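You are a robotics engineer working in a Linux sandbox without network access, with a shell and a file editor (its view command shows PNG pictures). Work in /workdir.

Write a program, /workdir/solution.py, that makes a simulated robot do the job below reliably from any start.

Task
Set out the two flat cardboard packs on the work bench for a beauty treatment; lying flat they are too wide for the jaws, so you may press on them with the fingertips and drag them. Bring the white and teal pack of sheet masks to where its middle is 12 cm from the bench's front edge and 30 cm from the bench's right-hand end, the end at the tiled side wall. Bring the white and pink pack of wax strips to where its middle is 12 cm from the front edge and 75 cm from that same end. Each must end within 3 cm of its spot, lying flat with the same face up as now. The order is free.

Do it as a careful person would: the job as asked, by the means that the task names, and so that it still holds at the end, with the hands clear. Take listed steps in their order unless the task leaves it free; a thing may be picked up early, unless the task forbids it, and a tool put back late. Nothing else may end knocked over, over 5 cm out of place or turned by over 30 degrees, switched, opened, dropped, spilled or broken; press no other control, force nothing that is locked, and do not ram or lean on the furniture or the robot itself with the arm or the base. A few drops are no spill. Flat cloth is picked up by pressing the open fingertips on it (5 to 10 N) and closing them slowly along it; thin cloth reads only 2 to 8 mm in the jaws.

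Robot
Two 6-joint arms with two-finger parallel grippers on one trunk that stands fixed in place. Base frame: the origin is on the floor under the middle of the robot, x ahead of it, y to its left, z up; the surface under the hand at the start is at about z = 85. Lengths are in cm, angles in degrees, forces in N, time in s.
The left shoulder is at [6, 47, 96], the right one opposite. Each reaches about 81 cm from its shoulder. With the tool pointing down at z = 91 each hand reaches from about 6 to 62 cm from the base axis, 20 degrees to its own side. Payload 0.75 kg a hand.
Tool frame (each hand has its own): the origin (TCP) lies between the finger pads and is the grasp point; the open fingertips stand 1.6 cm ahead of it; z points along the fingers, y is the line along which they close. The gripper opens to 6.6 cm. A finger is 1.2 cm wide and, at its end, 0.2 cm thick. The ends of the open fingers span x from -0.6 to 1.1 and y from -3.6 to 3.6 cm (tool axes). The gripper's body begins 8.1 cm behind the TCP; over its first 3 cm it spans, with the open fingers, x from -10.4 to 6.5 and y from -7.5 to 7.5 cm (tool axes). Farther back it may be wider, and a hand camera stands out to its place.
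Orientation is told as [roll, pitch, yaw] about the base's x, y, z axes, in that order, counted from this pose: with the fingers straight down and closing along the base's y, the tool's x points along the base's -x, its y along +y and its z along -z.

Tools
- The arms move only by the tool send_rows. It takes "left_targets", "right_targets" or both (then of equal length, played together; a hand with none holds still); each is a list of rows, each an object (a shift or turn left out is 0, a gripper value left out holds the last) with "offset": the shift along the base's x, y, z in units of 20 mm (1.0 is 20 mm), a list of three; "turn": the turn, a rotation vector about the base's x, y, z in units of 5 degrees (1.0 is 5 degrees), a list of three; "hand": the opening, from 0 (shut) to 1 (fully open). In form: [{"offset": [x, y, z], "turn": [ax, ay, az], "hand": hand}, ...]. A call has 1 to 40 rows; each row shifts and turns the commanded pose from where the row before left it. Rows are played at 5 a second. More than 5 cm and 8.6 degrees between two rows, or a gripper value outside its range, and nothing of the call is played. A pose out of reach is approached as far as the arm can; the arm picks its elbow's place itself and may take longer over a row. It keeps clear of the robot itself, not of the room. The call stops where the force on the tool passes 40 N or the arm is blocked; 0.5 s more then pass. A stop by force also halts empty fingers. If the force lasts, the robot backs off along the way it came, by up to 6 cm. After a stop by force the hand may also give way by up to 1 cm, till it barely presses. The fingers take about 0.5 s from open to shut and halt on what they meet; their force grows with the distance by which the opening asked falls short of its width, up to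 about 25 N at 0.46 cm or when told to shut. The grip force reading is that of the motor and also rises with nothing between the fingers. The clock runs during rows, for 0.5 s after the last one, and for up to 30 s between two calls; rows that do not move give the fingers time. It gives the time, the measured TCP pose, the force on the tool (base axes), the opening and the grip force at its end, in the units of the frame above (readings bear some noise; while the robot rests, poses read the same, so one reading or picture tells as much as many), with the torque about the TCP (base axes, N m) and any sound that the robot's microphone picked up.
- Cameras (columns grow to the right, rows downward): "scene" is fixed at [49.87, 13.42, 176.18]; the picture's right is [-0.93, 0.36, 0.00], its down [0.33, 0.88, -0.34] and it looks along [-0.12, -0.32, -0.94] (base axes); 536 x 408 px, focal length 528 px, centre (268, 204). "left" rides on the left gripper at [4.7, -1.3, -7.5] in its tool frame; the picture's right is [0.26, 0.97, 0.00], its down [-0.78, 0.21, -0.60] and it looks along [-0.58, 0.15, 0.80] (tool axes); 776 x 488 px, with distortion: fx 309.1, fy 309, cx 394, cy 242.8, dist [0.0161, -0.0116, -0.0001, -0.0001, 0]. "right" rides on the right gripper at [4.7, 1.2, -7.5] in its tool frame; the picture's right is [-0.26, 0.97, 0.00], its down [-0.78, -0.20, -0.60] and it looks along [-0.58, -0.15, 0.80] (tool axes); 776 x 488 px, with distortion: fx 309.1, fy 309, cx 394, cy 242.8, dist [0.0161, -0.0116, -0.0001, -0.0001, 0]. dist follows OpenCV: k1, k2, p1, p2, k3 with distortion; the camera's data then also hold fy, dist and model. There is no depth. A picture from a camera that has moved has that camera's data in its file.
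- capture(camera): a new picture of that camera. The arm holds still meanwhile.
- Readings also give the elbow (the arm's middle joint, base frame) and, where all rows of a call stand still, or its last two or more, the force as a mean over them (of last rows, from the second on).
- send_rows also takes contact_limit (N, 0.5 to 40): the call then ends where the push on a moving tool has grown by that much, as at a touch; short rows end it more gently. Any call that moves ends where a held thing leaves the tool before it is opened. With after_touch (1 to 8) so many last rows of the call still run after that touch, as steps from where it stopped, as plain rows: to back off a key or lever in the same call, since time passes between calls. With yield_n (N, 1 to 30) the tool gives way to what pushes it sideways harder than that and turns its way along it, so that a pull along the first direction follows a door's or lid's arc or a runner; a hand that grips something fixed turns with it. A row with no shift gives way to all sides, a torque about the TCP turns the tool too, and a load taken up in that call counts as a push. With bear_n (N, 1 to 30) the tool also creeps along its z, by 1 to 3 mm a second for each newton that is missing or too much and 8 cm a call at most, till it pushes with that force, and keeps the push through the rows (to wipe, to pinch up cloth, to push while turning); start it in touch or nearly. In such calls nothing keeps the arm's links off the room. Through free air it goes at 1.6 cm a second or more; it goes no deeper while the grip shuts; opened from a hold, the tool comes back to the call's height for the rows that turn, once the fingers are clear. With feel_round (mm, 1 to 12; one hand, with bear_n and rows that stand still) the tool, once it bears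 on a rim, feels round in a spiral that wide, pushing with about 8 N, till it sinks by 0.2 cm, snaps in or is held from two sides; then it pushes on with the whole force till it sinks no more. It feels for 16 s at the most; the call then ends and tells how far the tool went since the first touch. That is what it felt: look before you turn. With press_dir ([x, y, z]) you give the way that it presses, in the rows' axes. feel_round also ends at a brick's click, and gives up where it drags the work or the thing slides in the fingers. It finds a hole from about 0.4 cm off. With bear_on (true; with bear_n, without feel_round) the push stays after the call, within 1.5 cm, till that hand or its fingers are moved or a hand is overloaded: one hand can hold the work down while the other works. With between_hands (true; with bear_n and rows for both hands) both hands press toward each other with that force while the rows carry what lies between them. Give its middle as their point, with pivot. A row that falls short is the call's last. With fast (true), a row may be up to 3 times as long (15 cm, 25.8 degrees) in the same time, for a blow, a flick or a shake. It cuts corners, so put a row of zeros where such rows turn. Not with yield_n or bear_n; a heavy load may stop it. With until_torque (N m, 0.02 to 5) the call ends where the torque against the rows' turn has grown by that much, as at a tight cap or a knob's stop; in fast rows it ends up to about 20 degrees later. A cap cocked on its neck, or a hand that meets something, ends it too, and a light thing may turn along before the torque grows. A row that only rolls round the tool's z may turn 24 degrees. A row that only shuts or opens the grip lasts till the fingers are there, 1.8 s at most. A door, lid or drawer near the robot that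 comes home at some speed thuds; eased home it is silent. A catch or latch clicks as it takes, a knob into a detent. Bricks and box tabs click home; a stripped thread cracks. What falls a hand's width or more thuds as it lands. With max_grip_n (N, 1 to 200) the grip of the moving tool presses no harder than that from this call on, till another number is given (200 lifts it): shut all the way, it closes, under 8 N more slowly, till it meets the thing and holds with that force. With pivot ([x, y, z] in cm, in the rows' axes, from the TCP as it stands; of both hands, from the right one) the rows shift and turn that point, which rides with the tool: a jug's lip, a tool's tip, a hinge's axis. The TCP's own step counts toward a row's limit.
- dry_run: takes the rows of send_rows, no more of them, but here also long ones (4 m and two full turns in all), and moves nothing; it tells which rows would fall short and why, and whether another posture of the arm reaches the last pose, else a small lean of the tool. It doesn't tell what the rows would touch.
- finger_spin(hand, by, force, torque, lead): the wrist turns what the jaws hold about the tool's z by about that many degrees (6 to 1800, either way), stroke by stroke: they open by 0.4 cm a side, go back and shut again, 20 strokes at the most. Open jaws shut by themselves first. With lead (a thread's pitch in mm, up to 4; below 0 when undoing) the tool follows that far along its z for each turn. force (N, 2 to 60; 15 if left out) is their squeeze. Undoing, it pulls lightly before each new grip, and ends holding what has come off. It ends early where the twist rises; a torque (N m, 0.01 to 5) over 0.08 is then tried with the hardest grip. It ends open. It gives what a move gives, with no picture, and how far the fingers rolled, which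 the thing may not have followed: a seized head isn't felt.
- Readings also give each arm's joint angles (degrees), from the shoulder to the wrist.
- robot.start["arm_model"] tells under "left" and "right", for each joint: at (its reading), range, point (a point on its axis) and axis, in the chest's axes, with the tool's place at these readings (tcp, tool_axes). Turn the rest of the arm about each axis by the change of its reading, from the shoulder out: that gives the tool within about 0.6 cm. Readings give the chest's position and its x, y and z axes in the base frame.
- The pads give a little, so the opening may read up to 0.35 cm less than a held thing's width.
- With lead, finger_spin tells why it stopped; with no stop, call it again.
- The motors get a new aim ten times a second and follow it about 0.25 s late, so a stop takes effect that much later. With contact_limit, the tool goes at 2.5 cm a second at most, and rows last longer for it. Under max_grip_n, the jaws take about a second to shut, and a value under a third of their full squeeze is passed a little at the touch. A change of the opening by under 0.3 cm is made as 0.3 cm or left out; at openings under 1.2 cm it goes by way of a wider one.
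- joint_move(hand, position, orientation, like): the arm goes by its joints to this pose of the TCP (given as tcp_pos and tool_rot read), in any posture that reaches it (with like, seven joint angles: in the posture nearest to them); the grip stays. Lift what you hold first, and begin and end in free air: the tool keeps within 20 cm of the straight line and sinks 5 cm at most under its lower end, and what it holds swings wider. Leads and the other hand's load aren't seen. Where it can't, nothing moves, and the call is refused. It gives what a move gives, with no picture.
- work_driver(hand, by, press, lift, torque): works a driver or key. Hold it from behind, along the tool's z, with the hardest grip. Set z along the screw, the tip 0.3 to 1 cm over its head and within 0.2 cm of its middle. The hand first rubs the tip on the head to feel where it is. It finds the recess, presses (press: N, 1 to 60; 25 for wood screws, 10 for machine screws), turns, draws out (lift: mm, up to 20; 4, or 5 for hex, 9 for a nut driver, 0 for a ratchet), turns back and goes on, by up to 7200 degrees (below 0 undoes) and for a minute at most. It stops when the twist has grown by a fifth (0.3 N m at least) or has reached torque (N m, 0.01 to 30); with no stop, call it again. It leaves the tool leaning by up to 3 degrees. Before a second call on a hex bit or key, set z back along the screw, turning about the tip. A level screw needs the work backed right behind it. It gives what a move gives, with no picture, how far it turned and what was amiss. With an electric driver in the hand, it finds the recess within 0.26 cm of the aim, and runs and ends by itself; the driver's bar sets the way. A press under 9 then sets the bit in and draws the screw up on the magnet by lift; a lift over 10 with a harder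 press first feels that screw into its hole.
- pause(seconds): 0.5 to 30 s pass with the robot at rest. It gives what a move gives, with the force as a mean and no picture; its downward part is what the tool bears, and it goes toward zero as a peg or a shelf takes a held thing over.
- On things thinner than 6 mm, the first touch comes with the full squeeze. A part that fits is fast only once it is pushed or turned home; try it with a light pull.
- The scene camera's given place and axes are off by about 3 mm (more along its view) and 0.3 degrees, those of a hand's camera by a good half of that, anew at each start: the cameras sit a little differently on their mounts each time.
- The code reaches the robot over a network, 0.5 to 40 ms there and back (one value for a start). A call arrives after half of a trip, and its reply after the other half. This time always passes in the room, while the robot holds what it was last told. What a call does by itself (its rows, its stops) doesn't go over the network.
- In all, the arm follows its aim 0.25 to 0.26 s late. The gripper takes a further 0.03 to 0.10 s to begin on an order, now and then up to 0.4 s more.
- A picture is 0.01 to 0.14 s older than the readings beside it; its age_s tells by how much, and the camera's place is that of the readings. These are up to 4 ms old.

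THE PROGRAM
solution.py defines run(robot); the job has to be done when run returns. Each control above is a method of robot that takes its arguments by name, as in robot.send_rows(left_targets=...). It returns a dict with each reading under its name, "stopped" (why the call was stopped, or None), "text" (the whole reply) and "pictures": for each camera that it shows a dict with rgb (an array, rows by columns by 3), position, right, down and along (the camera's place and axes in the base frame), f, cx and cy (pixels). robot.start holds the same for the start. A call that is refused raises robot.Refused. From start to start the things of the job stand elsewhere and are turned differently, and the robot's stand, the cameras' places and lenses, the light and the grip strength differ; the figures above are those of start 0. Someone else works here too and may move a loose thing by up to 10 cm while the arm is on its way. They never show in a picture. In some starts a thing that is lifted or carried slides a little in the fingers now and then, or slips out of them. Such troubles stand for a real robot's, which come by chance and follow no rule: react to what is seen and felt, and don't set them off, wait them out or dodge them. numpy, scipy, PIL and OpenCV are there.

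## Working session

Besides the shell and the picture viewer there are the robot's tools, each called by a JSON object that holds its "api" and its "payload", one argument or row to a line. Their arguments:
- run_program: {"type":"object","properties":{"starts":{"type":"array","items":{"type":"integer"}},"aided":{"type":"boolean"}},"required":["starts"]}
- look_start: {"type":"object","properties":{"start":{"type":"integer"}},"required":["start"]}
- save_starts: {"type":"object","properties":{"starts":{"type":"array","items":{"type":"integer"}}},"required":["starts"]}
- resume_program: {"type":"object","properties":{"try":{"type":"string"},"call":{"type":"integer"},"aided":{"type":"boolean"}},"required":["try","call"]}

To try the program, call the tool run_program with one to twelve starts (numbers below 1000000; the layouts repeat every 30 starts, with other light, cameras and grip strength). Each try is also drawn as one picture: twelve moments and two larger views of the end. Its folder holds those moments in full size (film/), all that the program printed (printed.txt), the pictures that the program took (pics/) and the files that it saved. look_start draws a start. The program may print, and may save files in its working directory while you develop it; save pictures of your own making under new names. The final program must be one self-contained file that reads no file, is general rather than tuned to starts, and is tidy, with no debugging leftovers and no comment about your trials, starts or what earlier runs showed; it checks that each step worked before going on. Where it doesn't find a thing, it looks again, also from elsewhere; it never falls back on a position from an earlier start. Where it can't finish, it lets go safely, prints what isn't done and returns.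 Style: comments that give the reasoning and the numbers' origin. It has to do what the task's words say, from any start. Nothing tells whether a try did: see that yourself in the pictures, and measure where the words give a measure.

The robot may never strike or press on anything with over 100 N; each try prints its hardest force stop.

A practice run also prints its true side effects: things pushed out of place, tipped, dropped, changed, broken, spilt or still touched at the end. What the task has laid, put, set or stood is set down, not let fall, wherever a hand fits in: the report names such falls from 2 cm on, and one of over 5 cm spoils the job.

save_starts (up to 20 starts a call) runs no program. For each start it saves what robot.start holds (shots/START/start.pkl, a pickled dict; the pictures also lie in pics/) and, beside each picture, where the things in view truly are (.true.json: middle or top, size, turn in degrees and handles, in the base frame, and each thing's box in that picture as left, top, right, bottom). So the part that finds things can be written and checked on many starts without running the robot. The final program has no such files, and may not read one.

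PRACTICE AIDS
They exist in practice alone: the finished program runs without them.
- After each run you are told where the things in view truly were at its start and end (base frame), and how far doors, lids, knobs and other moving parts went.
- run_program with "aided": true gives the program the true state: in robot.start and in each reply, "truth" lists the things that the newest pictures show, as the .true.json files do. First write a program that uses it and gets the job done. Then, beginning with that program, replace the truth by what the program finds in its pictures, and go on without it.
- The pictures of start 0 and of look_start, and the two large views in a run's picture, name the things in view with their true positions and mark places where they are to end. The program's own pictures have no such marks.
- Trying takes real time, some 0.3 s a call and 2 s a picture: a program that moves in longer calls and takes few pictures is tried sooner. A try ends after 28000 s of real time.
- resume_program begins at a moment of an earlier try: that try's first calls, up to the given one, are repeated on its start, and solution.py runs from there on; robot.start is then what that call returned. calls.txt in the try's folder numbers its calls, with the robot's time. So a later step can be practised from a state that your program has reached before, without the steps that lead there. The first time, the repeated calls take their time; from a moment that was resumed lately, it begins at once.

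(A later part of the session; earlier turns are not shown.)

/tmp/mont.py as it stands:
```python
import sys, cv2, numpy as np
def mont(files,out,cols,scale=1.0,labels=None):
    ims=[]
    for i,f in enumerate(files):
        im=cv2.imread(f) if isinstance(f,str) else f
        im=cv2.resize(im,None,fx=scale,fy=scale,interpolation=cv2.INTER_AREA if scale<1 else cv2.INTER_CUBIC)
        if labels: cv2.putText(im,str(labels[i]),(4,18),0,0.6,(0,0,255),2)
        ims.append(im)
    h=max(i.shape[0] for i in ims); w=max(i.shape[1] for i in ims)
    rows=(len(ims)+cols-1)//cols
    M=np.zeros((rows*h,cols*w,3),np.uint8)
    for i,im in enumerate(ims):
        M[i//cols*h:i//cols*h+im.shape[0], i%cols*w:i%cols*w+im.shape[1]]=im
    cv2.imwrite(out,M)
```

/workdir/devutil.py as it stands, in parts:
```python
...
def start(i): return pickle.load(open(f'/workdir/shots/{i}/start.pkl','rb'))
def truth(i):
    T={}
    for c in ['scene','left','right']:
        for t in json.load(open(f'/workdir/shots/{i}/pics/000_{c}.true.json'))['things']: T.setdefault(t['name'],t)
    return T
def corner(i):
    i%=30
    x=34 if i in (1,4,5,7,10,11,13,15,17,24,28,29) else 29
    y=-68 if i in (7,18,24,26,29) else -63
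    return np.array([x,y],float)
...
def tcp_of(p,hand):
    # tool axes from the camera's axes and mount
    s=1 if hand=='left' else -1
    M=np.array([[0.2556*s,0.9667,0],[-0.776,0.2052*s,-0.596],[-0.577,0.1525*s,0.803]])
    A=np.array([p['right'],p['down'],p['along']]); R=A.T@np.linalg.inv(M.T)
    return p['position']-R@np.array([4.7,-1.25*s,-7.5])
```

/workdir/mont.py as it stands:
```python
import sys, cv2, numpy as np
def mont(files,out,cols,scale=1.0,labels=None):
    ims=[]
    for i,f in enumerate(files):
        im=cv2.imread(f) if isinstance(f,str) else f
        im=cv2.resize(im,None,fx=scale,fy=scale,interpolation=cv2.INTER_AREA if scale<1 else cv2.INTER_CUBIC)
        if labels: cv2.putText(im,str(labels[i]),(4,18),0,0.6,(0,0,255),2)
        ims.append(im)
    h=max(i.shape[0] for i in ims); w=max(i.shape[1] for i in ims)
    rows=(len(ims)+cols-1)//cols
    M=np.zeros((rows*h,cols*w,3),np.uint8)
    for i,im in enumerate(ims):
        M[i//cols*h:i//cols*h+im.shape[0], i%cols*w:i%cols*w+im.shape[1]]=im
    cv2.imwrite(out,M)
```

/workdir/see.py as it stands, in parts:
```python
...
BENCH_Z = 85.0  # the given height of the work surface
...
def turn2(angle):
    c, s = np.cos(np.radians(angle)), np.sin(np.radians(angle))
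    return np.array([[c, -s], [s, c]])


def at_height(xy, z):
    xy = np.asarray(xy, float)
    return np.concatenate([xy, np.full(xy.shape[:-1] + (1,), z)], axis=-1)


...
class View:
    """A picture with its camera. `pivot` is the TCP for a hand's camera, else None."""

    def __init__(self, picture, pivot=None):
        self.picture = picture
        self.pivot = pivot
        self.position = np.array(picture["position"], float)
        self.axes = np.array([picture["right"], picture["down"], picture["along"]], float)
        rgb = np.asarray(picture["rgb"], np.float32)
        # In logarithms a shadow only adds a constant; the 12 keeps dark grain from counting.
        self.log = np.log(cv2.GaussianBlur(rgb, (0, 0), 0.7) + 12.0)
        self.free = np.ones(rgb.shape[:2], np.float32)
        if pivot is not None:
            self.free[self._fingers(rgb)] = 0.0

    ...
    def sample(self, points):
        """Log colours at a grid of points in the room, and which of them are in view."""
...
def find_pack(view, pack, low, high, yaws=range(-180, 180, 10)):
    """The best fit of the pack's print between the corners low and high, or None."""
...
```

View /tmp/m0.png

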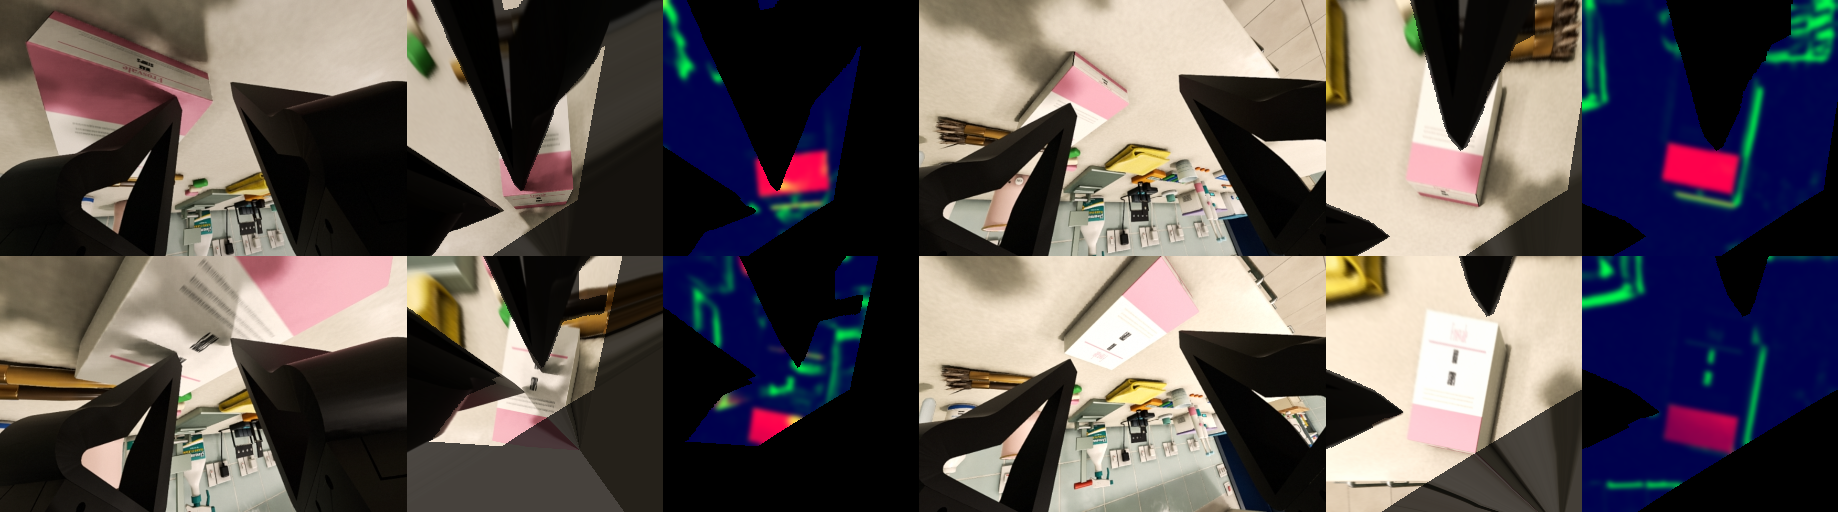

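```bash
cd /workdir; python3 - <<'E'
s=open('see.py').read()
s=s.replace('''    def __init__(self, picture, pivot=None):
''','''    def __init__(self, picture, pivot=None):
''')
s+='''

# ---------------------------------------------------------------- finding the bench

def first_edge(view, start, outward, depth, length, max_angle):
    """The first long straight edge met on the bench's plane, going out from a line.

    The line runs through `start`, square to `outward`, from length[0] to length[1] to the left
    of it. Returns two points on the edge, at the ends of the part that was seen, or None.
    """
    cell, along = 0.25, turn2(90) @ outward
    s, t = np.arange(*length, cell), np.arange(0, depth, cell)
    grid = start + s[:, None, None] * along + t[None, :, None] * outward
    log, seen = view.sample(at_height(grid, BENCH_Z))
    # Tint counts more than brightness, since shadows change only the brightness.
    grey = log.mean(axis=2, keepdims=True)
    tone = cv2.blur(np.concatenate([grey, 4.0 * (log - grey)], axis=2), (1, 5))

    def step(gap):
        return np.linalg.norm(np.roll(tone, gap, axis=1) - np.roll(tone, -gap, axis=1), axis=2)

    seen = ndimage.binary_erosion(seen, np.ones((5, 9)))
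    # An edge is a step of 8 % within 1 cm that is steepest here; soft shadows stay under that.
    strength = step(2)
    on_edge = seen & (strength > 0.08) & (strength >= ndimage.maximum_filter1d(strength, 5, axis=1))
    near_edge = ndimage.maximum_filter1d(on_edge, 3, axis=1)
    rows, middle = np.arange(len(s))[:, None], np.mean(s)
    lines = []
    for slope in np.tan(np.radians(np.arange(-max_angle, max_angle + 0.1, 0.4))):
        cols = np.arange(len(t)) + np.round(slope * (s - middle) / cell).astype(int)[:, None]
        cols = np.clip(cols, 0, len(t) - 1)
        hits, shown = near_edge[rows, cols].sum(axis=0), seen[rows, cols].sum(axis=0)
        # Long means over half of what shows, and a quarter of the stretch that is searched.
        lines += [(t[k], hits[k], slope) for k in
                  np.flatnonzero((hits > 0.55 * shown) & (hits > 0.25 * len(s)))]
    if not lines:
        return None
    nearest = min(lines)[0]
    offset, _, slope = max((line for line in lines if line[0] < nearest + 1.0), key=lambda l: l[1])
    i, k = np.nonzero(on_edge)
    for band in (0.5, 0.35):
        close = np.abs(offset + slope * (s[i] - middle) - t[k]) < band
        slope, offset = np.polyfit(s[i][close] - middle, t[k][close], 1)
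    ends = np.percentile(s[i][close], [5, 95])
    return start + ends[:, None] * along + (offset + slope * (ends - middle))[:, None] * outward


def front_edge(view, max_angle):
    """The bench's front edge. The robot faces it, with its own table's edge ending at x = 20."""
    return first_edge(view, np.array([45.0, 0.0]), np.array([-1.0, 0.0]), 26.0, (-35.0, 65.0),
                      max_angle)


def corrected(view, front, sightings, known):
    """Correct a hand camera's pose by the front edge and the packs, both known from the scene
    camera. Its given pose is off by up to 6 degrees, which is 4 cm on the bench."""
    edge = front_edge(view, 10.0)
    if edge is None or not sightings:
        return False
    inward = turn2(-90) @ (front[0] - front[1]) / np.linalg.norm(front[0] - front[1])

    def misfit(params):
        rotation = Rotation.from_rotvec(params[:3], degrees=True).as_matrix()

        def lands(point):
            origin, ray = view.position + params[3:], rotation @ (point - view.position)
            return (origin + ray * (point[2] - origin[2]) / ray[2])[:2]

        errors = [(lands(p) - front[0]) @ inward / 0.3 for p in at_height(edge, BENCH_Z)]
        for pack, sighting in sightings.items():
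            mark = known[pack].xy + turn2(known[pack].yaw) @ sighting.mark
            errors += list((lands(sighting.ray) - mark) / 0.3)
        # Each term is in units of its likely error: 0.3 cm, then 4 degrees and 0.7 cm.
        return np.r_[errors, params[:3] / 4.0, params[3:] / 0.7]

    fit = least_squares(misfit, np.zeros(6))
    view.position = view.position + fit.x[3:]
    view.axes = view.axes @ Rotation.from_rotvec(fit.x[:3], degrees=True).as_matrix().T
    return fit
'''
open('see.py','w').write(s)
E
cat > t3.py <<'E'
from devutil import *
import see,time,sys
for i in range(40):
    v=see.View(start(i)['pictures']['scene']); c=corner(i)
    e=see.front_edge(v,8)
    T=truth(i); s=see.find_pack(v,see.STRIPS,(18,-62),(75,35)); off=s.xy-T['wax strips box']['centre'][:2]
    o=f'{i:2d} front '+('None' if e is None else f'{np.round(e[:,0]-c[0]-off[0],1)} y {np.round(e[:,1])}')
    e=see.first_edge(v,np.array([c[0],-48.]),np.array([0,-1.]),35,(1,24),3)
    o+=' end '+('None' if e is None else f'{np.round(e[:,1]-c[1]-off[1],1)} x {np.round(e[:,0])}')
    print(o)
E
python3 t3.py
```

```text
 0 front [-0.3 -0.4] y [ 18. -59.] end [-0.2 -0.2] x [32. 51.]
 1 front [-0.3 -0.3] y [ 32. -47.] end None
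 2 front [-0.3  0.2] y [ 31. -56.] end None
 3 front [-0.2 -0.4] y [ 25. -44.] end None
 4 front [-0.2 -0.1] y [ 19. -59.] end [1.8 2. ] x [37. 57.]
 5 front [-1.2 -0. ] y [ 28. -39.] end None
 6 front [-0.2 -0. ] y [ 31. -59.] end None
 7 front [-0.  -0.1] y [ 24. -60.] end None
 8 front [-0.2 -0.2] y [ 30. -58.] end [0.1 0.1] x [32. 51.]
 9 front [ 0.  -0.4] y [ 32. -60.] end [ 0.5 -0.1] x [31. 51.]
10 front [-0.2 -0.3] y [ 31. -54.] end None
11 front [-0.3  0. ] y [ 30. -58.] end [0.3 0.3] x [37. 56.]
12 front [ 0.1 -0.3] y [ 28. -54.] end None
13 front [-0.3 -0.5] y [ 22. -51.] end None
14 front [-0.1  2.7] y [ 25. -50.] end None
15 front [-0.3 -0.3] y [ 31. -59.] end None
16 front [-0.1 -0.3] y [ 16. -57.] end [3.1 4. ] x [31. 52.]
17 front [-0.1 -0.3] y [ 30. -59.] end None
18 front [-0.2  0.2] y [ 17. -54.] end [8.7 9.9] x [33. 51.]
19 front [-0.4 -0.2] y [ 31. -46.] end None
20 front [ 0.1 -0.7] y [ 22. -47.] end None
21 front [-0. -0.] y [ 31. -45.] end None
22 front [-0.1 -0.2] y [ 30. -51.] end None
23 front [-0.2 -0.2] y [ 30. -59.] end [-0.  0.] x [31. 39.]
24 front [-0.4  0.1] y [ 22. -54.] end [1.4 1.6] x [37. 52.]
25 front [-0.1 -0.2] y [ 31. -58.] end [0.1 0.2] x [35. 40.]
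26 front [-0.1 -0.2] y [ 30. -57.] end None
27 front [-0.1 -0.1] y [ 22. -58.] end None
28 front [-0.1 -0.2] y [ 30. -52.] end None
29 front [-0.3 -0.1] y [ 17. -57.] end [0.2 0.3] x [37. 56.]
30 front [ 0.1 -0.2] y [ 30. -58.] end None
31 front [-0.  -0.3] y [ 23. -44.] end None
32 front [-0.5 -0.2] y [ 18. -53.] end [-0.2  0. ] x [33. 51.]
33 front [-0.3  0. ] y [ 30. -51.] end None
34 front [-0.4 -0. ] y [ 31. -51.] end None
35 front [-0.1 -0.3] y [ 30. -59.] end None
36 front [-0.1 -0.2] y [ 30. -56.] end None
37 front [-0.4  0. ] y [ 30. -59.] end None
38 front [-0.  -0.5] y [ 27. -41.] end None
39 front [-0.4 -0.5] y [ 30. -38.] end None
```

```bash
cd /workdir; python3 - <<'E'
s=open('see.py').read()
a=s.index('def first_edge'); b=s.index('def corrected')
s=s[:a]+'''def straight_edges(view, start, outward, depth, length, max_angle):
    """The long, sharp, straight edges on the bench's plane, in the order met going outward.

    The search starts on the line through `start`, square to `outward`, from length[0] to
    length[1] to the left. Gives for each edge two points on it, at the ends of the part that
    was seen, and by how much the colour beyond it is bluer (as a difference of logarithms).
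    """
    cell, along = 0.25, turn2(90) @ outward
    s, t = np.arange(*length, cell), np.arange(0, depth, cell)
    grid = start + s[:, None, None] * along + t[None, :, None] * outward
    log, seen = view.sample(at_height(grid, BENCH_Z))
    seen = ndimage.binary_erosion(seen, np.ones((5, 7)))
    # Tint counts more than brightness, since shadows change mainly the brightness.
    grey = log.mean(axis=2, keepdims=True)
    tone = cv2.blur(np.concatenate([grey, 3.0 * (log - grey)], axis=2), (1, 5))
    step = np.linalg.norm(np.roll(tone, 1, axis=1) - np.roll(tone, -1, axis=1), axis=2)
    # A soft shadow is as steep 1 cm to either side; an edge is not. A 10 % step counts in full.
    sharp = (step - np.minimum(np.roll(step, 4, axis=1), np.roll(step, -4, axis=1))) * seen
    evidence = np.clip(sharp / 0.1, 0, 1)
    rows, middle = np.arange(len(s))[:, None], np.mean(s)

    def columns(slope, offsets):
        cols = np.round((offsets + slope * (s - middle)[:, None]) / cell).astype(int)
        return np.clip(cols, 0, len(t) - 1)

    slopes = np.tan(np.radians(np.arange(-max_angle, max_angle + 0.1, 0.25)))
    scores = np.array([evidence[rows, c].sum(axis=0) / np.maximum(seen[rows, c].sum(axis=0),
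                                                                  0.35 * len(s))
                       for c in (columns(slope, t) for slope in slopes)])
    best = scores.max(axis=0)
    edges = []
    for k in np.flatnonzero((best > 0.55) & (best >= ndimage.maximum_filter1d(best, 9))):
        # Fit the line to the steepest place of each row within 0.5 cm of the rough one.
        cols = columns(slopes[scores[:, k].argmax()], t[k] + np.arange(-2, 3) * cell)
        cols = cols[rows[:, 0], sharp[rows, cols].argmax(axis=1)]
        good = evidence[rows[:, 0], cols] > 0.5
        slope, offset = np.polyfit(s[good] - middle, t[cols[good]], 1)
        ends = np.percentile(s[good], [5, 95])
        points = start + np.outer(ends, along) + np.outer(offset + slope * (ends - middle), outward)
        blue = np.where(seen, log[..., 2] - log[..., 0], np.nan)
        before, beyond = (blue[rows, columns(slope, offset + side * np.arange(0.75, 3, cell))][good]
                          for side in (-1, 1))
        edges.append((points, np.median(beyond[~np.isnan(beyond)]) - np.nanmedian(before)))
    return edges


def front_edge(view, max_angle):
    """Two points on the bench's front edge, left one first: the first edge on the way from
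    the packs to the robot's own table, which ends at about x = 20."""
    edges = straight_edges(view, np.array([45.0, 0.0]), np.array([-1.0, 0.0]), 26.0,
                           (-35.0, 65.0), max_angle)
    return edges[0][0] if edges else None


'''+s[b:]
open('see.py','w').write(s)
E
cat > t3.py <<'E'
from devutil import *
import see,time,sys
for i in range(40):
    v=see.View(start(i)['pictures']['scene']); c=corner(i)
    e=see.front_edge(v,8)
    T=truth(i); s=see.find_pack(v,see.STRIPS,(18,-62),(75,35)); off=s.xy-T['wax strips box']['centre'][:2]
    o=f'{i:2d} front '+('None' if e is None else f'{np.round(e[:,0]-c[0]-off[0],1)}')
    E=see.straight_edges(v,np.array([c[0],-48.]),np.array([0,-1.]),35,(1,24),3)
    o+=' end '+' '.join(f'{np.round(e[:,1]-c[1]-off[1],1)} {b:.2f};' for e,b in E)
    v=see.View(start(i)['pictures']['right'],np.array(start(i)['right_tcp_pos']))
    E=see.straight_edges(v,np.array([c[0],-48.]),np.array([0,-1.]),35,(1,24),10)
    o+=' || hand '+' '.join(f'{np.round(e[:,1].mean()-c[1],1)} {b:.2f};' for e,b in E)
    print(o)
E
python3 t3.py 2>&1
```

```text
numpy/_core/fromnumeric.py:3860: RuntimeWarning: Mean of empty slice.
  return _methods._mean(a, axis=axis, dtype=dtype,
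numpy/_core/_methods.py:144: RuntimeWarning: invalid value encountered in divide
  ret = ret.dtype.type(ret / rcount)
/workdir/see.py:259: RuntimeWarning: All-NaN slice encountered
  edges.append((points, np.median(beyond[~np.isnan(beyond)]) - np.nanmedian(before)))
 0 front [-0.4 -0.2] end [-0.2 -0.2] 0.18; [-0.2 -0.2] 0.18; [-0.2 -0.2] 0.18; [-2.  -2.1] 0.12; || hand 1.1 0.17; 1.1 0.17; 1.1 0.17; -0.6 0.10; -0.6 0.10; -0.6 0.10;
 1 front [2.4 9.3] end  || hand -1.8 0.14; -1.8 0.14; -1.8 0.14; -3.7 0.04; -3.7 0.04; -3.7 0.04;
 2 front [-0.3  0.2] end  || hand -0.8 0.13; -0.8 0.13; -0.8 0.13; -2.8 0.06;
 3 front [5.9 3.6] end  || hand -2.2 0.20; -2.2 0.20; -2.2 0.20; -3.9 0.17; -4.0 0.15; -4.0 0.15; -4.1 0.15;
 4 front [-0.2  0.1] end [0.3 0.3] 0.18; [0.3 0.3] 0.18; [0.3 0.3] 0.18; [-1.1 -1.3] 0.15; || hand 4.4 0.18; 4.4 0.18; 4.4 0.18; 4.4 0.18; 4.4 0.18; 2.8 0.14; 2.8 0.14; 2.8 0.14; 2.8 0.14; 2.8 0.14; 2.8 0.14;
 5 front [-0.9 -0.4] end  || hand 3.8 0.17; 3.8 0.17; 3.8 0.17; 3.8 0.17; 3.8 0.17; 3.8 0.17; 3.8 0.17; 1.9 0.12; 1.9 0.12;
 6 front [-0.2  0.1] end [-0.3 -0.1] 0.21; [-0.3 -0.1] 0.21; [-0.3 -0.1] 0.21; || hand 0.9 0.20; 0.9 0.20; 0.9 0.20; 0.9 0.20; -0.8 0.12;
 7 front [ 0.  -0.1] end  || hand -1.5 0.18; -1.5 0.18; -1.5 0.18; -1.5 0.18; -3.4 0.11;
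 8 front [-0.2 -0.1] end [0.1 0.1] 0.20; [0.1 0.1] 0.20; [0.1 0.1] 0.20; [-1.9 -1.9] 0.03; [-14.4 -14.5] 0.01; || hand -4.2 0.22; -4.2 0.22; -4.2 0.22; -6.3 0.02;
 9 front [-0.2  2.4] end [-0.4  0.2] 0.18; [-2.  -1.8] 0.09; || hand 0.6 0.19; -1.2 0.08;
10 front [-0.1 -0.3] end  || hand 3.5 0.19; 3.3 0.18; 3.0 0.18; 3.5 0.19; 2.3 0.17; 2.3 0.17; 2.3 0.17; 2.2 0.17; 2.2 0.17;
11 front [-0.3  0.2] end [0.2 0.2] 0.21; [0.2 0.2] 0.21; [0.2 0.2] 0.21; [0.2 0.2] 0.21; [-2.3 -1.6] 0.09; [-8.1 -8.6] 0.01; || hand 
12 front [ 0.  -0.3] end  || hand -4.0 0.21; -4.0 0.21; -4.0 0.21; -6.0 0.07;
13 front [-0.3 -0.3] end  || hand 0.4 0.20; 0.4 0.20; 0.4 0.20; -1.4 0.14;
14 front [-0.5  7.5] end [14.2 14.1] nan; [ 0.3 -0.1] 0.20; || hand 0.7 0.19; 0.7 0.19; -1.1 0.12;
15 front [-0.1 -0.3] end  || hand -3.2 0.18; -3.3 0.18; -3.3 0.18; -4.8 0.15;
16 front [7.4 6.5] end [5.8 6.5] 0.12; [3.3 3.9] 0.07; [0.5 1.6] 0.01; [-1.6 -1.8] 0.02; || hand 0.6 0.20; 0.6 0.20; 0.6 0.20; 0.6 0.20; -0.8 0.17; -0.8 0.17; -1.0 0.16;
17 front [-0.1 -0.4] end [-0.3 -0.1] 0.13; || hand 2.5 0.11; 2.5 0.11; 2.5 0.11; 2.5 0.11; 2.5 0.11; 2.5 0.11; 0.9 0.10; 0.9 0.10; 0.9 0.10;
18 front [ 8.5 13.8] end [11.2 11.8] 0.08; [8.9 9.9] 0.08; [0.4 0.3] 0.16; [0.4 0.3] 0.16; [0.4 0.3] 0.16; [-1.4 -1.6] 0.09; || hand 0.5 0.20; 0.5 0.20; 0.5 0.20; 0.5 0.20; -1.1 0.15; -1.1 0.15;
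19 front [-0.2 -0.3] end [13.2 13.6] nan; || hand 2.2 0.20; 2.2 0.20; 2.2 0.20; 1.7 0.20; 1.5 0.19; 0.9 0.19;
20 front [-0.1 -0.6] end  || hand 0.6 0.22; 0.6 0.22; 0.6 0.22; -1.1 0.13;
21 front [-0.2 -0. ] end  || hand 
22 front [-0.3 -0.1] end  || hand -0.6 0.18; -0.6 0.18; -0.6 0.18; -2.2 0.15; -2.2 0.15;
23 front [-0.1 -0.2] end [ 0.  -0.1] 0.14; [ 0.  -0.1] 0.14; [ 0.  -0.1] 0.14; [-2.6 -2. ] 0.09; || hand 0.1 0.18; 0.1 0.18; 0.1 0.18; -1.7 0.10;
24 front [-0.5  0.2] end [-0.1 -0.1] 0.19; [-0.1 -0.1] 0.19; [-0.1 -0.1] 0.19; [-0.1 -0.1] 0.19; [-2.2 -1.7] 0.13; || hand 1.8 0.18; 1.8 0.18; 1.8 0.18; 1.8 0.18; 0.0 0.12; 0.0 0.12; 0.0 0.12;
25 front [-0.1 -0.3] end [-0.  -0.1] 0.21; || hand 0.3 0.20; 0.3 0.20; 0.3 0.20; 0.3 0.20; -1.3 0.14; -1.4 0.14; -1.4 0.14; -1.4 0.14;
26 front [-0.1 -0.1] end  || hand -1.5 0.17;
27 front [-0.1 -0.1] end [0.4 0.7] 0.19; || hand 
28 front [-0.3 -0.1] end  || hand -2.5 0.17; -2.5 0.17; -2.5 0.17; -4.5 0.01;
29 front [-0.1 -0.2] end [0.2 0.3] 0.18; [0.2 0.3] 0.18; [-2.2 -1.8] 0.07; || hand 4.0 0.18; 4.0 0.18; 4.0 0.18; 4.0 0.18; 4.0 0.18; 2.5 0.15; 2.4 0.14; 2.4 0.14; 2.4 0.14; 2.4 0.14;
30 front [ 0.  -0.2] end  || hand 1.1 0.18; 1.1 0.18; 1.1 0.18; -0.8 0.12;
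31 front [0.6 8.9] end  || hand -1.7 0.17; -1.7 0.17; -1.7 0.17; -3.6 0.08;
32 front [12.5  5.5] end [-0.3  0.1] 0.20; [-2.4 -2. ] 0.06; || hand -0.9 0.21; -0.9 0.21; -2.9 0.09;
33 front [-0.5  0.1] end  || hand -3.7 0.20; -3.8 0.20; -3.8 0.20; -3.8 0.20; -5.8 0.03; -5.8 0.03; -5.8 0.03;
34 front [-0.2 -0.3] end  || hand 3.9 0.16; 3.9 0.16; 3.9 0.16; 2.5 0.14; 2.5 0.14;
35 front [-0.1 -0.3] end  || hand 2.1 0.20; 2.1 0.20; 0.4 0.10; 0.4 0.09;
36 front [-0.1 -0.3] end  || hand 1.3 0.16; 1.3 0.16; -0.3 0.14;
37 front [-0.2  0. ] end  || hand -1.5 0.20;
38 front [-0.1 -0.4] end  || hand -4.7 0.16; -4.7 0.16; -4.7 0.16; -6.6 0.08;
39 front [12.5 13.7] end  || hand -1.7 0.19; -3.3 0.16;
```

```bash
cd /workdir; python3 - <<'E'
s=open('see.py').read()
s=s.replace("axis=2), (1, 5))","axis=2), (1, 11))").replace("3.0 * (log - grey)","2.0 * (log - grey)")
s=s.replace('''    # A soft shadow is as steep 1 cm to either side; an edge is not. A 10 % step counts in full.
    sharp = (step - np.minimum(np.roll(step, 4, axis=1), np.roll(step, -4, axis=1))) * seen
    evidence = np.clip(sharp / 0.1, 0, 1)
''','''    # A soft shadow is as steep 1 cm to either side; an edge is not. A step of 5 % is still
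    # grain or texture, one of 15 % counts in full.
    sharp = (step - np.minimum(np.roll(step, 4, axis=1), np.roll(step, -4, axis=1))) * seen
    evidence = np.clip((sharp - 0.05) / 0.1, 0, 1)
''')
s=s.replace('''    best = scores.max(axis=0)
''','''    best = scores.max(axis=0)
    blue = (log[..., 2] - log[..., 0]) * seen
''')
s=s.replace('''        blue = np.where(seen, log[..., 2] - log[..., 0], np.nan)
        before, beyond = (blue[rows, columns(slope, offset + side * np.arange(0.75, 3, cell))][good]
                          for side in (-1, 1))
        edges.append((points, np.median(beyond[~np.isnan(beyond)]) - np.nanmedian(before)))
''','''        sides = [columns(slope, offset + way * np.arange(0.75, 3, cell)) for way in (-1, 1)]
        both = seen[rows, sides[0]] & seen[rows, sides[1]]
        if both.any():
            edges.append((points, np.median((blue[rows, sides[1]] - blue[rows, sides[0]])[both])))
''').replace("    blue = (log[..., 2] - log[..., 0]) * seen\n","    blue = log[..., 2] - log[..., 0]\n")
s=s.replace('''def corrected(''','''def end_edge(view, front, max_angle):
    """A point on the bench's right-hand end: the edge where the beige top gives way to the
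    blue-grey tiles, a step of about 0.18 in blueness. The right arm stands at y = -47, so the
    wall lies beyond that."""
    left = (front[0] - front[1]) / np.linalg.norm(front[0] - front[1])
    start = front[1] + left * (-48.0 - front[1, 1]) / left[1]
    edges = straight_edges(view, start, -left, 40.0, (1.0, 24.0), max_angle)
    needed = max([0.09] + [0.8 * bluer for _, bluer in edges])
    return next((points.mean(axis=0) for points, bluer in edges if bluer >= needed), None)


def corrected(''')
open('see.py','w').write(s)
E
cat > t3.py <<'E'
from devutil import *
import see,time,sys
for i in range(40):
    v=see.View(start(i)['pictures']['scene']); c=corner(i)
    e=see.front_edge(v,8)
    T=truth(i); s=see.find_pack(v,see.STRIPS,(18,-62),(75,35)); off=s.xy-T['wax strips box']['centre'][:2]
    o=f'{i:2d} front '+('None' if e is None else f'{np.round(e[:,0]-c[0]-off[0],1)}')
    E=see.end_edge(v,e,3)
    o+=' end '+('-' if E is None else f'{E[1]-c[1]-off[1]:.1f}')
    print(o,end=' | ' if i%3<2 else '\n')
E
python3 t3.py 2>&1
cat > t4.py <<'E'
from devutil import *
import see,time,sys
N={'she':see.MASKS,'wax':see.STRIPS}
for d in sys.argv[1:]:
  L=pickle.load(open(d+'/log.pkl','rb')); c=corner(int(d.split('start')[1]))
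  for k,(t,cam,p,T) in enumerate(L):
    if t!='view': continue
    sv=see.View(L[k-1][2]); front=see.front_edge(sv,8)
    known={pk:see.find_pack(sv,pk,(18,-62),(75,35)) for pk in N.values()}
    off=known[see.MASKS].xy-T['she']['centre'][:2]
    v=see.View(p,tcp_of(p,cam))
    S={pk:see.find_pack(v,pk,known[pk].xy-17,known[pk].xy+17) for pk in N.values()}
    S={pk:s for pk,s in S.items() if s and min(s.score)>0.65}
    raw=see.end_edge(v,front,10)
    fit=see.corrected(v,front,S,known); E=see.end_edge(v,front,4)
    print(d[-7:],len(S),np.round(fit.x,1),f'cost {fit.cost:.1f} raw {raw[1]-c[1]:.1f} end {E[1]-c[1]:.1f} rel {E[1]-c[1]-off[1]:.1f}')
E
echo; python3 t4.py runs/005_start4 runs/005_start8 runs/005_start9 runs/005_start26
```

```text
 0 front [-0.5 -0.2] end -0.4 | Traceback (most recent call last):
  File "/workdir/t3.py", line 8, in <module>
    E=see.end_edge(v,e,3)
  File "/workdir/see.py", line 277, in end_edge
    left = (front[0] - front[1]) / np.linalg.norm(front[0] - front[1])
            ~~~~~^^^
TypeError: 'NoneType' object is not subscriptable

_start4 2 [-3.1 -2.4 -4.2  0.3  0.1 -0.2] cost 1.6 raw 4.3 end -0.5 rel -0.8
_start4 1 [-2.  -2.9 -4.1  0.1 -0.1 -0.2] cost 1.9 raw 4.3 end -0.0 rel -0.3
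_start8 2 [ 1.5 -2.2  3.3  0.1 -0.3  0.1] cost 1.3 raw -2.3 end -0.3 rel -0.1
_start8 1 [ 0.8 -2.   3.8  0.1  0.1  0.1] cost 0.7 raw -2.4 end -0.5 rel -0.2
_start9 2 [ 2.1  1.9 -2.6 -0.   0.2  0. ] cost 0.6 raw -2.1 end -0.4 rel -0.2
_start9 1 [ 1.9  2.  -2.  -0.   0.1 -0.1] cost 0.4 raw -2.0 end -0.5 rel -0.3
start26 2 [ 1.8  0.8  3.   0.1  0.  -0.1] cost 0.8 raw -3.2 end 0.3 rel 0.1
start26 2 [ 1.8  0.7  2.9  0.   0.  -0.2] cost 1.2 raw -3.1 end 0.2 rel -0.0
```

```bash
cd /workdir; cat > t5.py <<'E'
from devutil import *
import see,sys
from mont import mont
src=open('see.py').read().replace("    blue = log[..., 2] - log[..., 0]\n","    blue = log[..., 2] - log[..., 0]\n    DBG.append((log,evidence,best,t))\n")
ns={'DBG':[]}; exec(src,ns)
R=[]
for i in range(40):
    v=ns['View'](start(i)['pictures']['scene']); c=corner(i)
    e=ns['front_edge'](v,8); log,ev,best,t=ns['DBG'][-1]; x=45-t
    R.append((best[abs(x-c[0])<1.2].max(),best[x>c[0]+2].max(),i,log,ev,None if e is None else np.round(e[:,0]-c[0],1)))
R.sort(key=lambda r:r[0])
print(*[f'{r[2]}: {r[0]:.2f} {r[1]:.2f} {r[5]}' for r in R],sep=' | ')
ims=[np.hstack([np.clip(np.exp(r[3])-12,0,255).astype(np.uint8)[...,::-1],np.dstack([r[4]*255]*3).astype(np.uint8)]) for r in R[:6]]
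mont(ims,'/tmp/m0.png',6,1.4,[r[2] for r in R[:6]])
E
python3 t5.py
```

```text
1: 0.49 0.49 None | 31: 0.52 0.45 None | 9: 0.54 0.43 None | 20: 0.57 0.39 [-0.1 -0.9] | 5: 0.65 0.33 [-0.9 -0.4] | 39: 0.68 0.51 [-0.4 -0.1] | 13: 0.72 0.35 [-0.1  0.1] | 18: 0.72 0.49 [-0.1  0.2] | 32: 0.74 0.49 [-0.3  0.2] | 27: 0.76 0.33 [-0.2 -0.2] | 2: 0.77 0.41 [-0.6 -0.1] | 3: 0.80 0.54 [-0.6 -0.7] | 34: 0.81 0.27 [0.3 0.3] | 14: 0.82 0.48 [0.2 3.1] | 7: 0.82 0.41 [0.5 0.5] | 30: 0.84 0.35 [0.6 0.5] | 35: 0.84 0.21 [-0.1 -0.3] | 10: 0.85 0.20 [-0.4 -0.5] | 21: 0.86 0.31 [-0.2  0. ] | 17: 0.86 0.26 [ 0.2 -0.1] | 38: 0.86 0.34 [ 0.1 -0.3] | 11: 0.86 0.27 [-0.6 -0.3] | 15: 0.86 0.37 [-0.3 -0.5] | 28: 0.87 0.22 [-0.3 -0.1] | 37: 0.87 0.40 [0.4 0.7] | 0: 0.88 0.40 [-0.5 -0.2] | 25: 0.90 0.26 [ 0.  -0.2] | 33: 0.90 0.37 [-0.8 -0.3] | 16: 0.91 0.50 [-0.2 -0.2] | 12: 0.91 0.32 [-0.3 -0.7] | 22: 0.91 0.23 [-1.  -0.8] | 19: 0.91 0.51 [-0.7 -0.8] | 6: 0.92 0.35 [-0.   0.1] | 36: 0.92 0.32 [ 0. -0.] | 29: 0.93 0.26 [-0.2 -0.3] | 4: 0.95 0.24 [0.4 0.7] | 23: 0.95 0.31 [0.2 0.3] | 8: 0.97 0.29 [0.5 0.6] | 26: 0.98 0.29 [-0.2 -0.2] | 24: 1.00 0.16 [-0.3  0.3]
```

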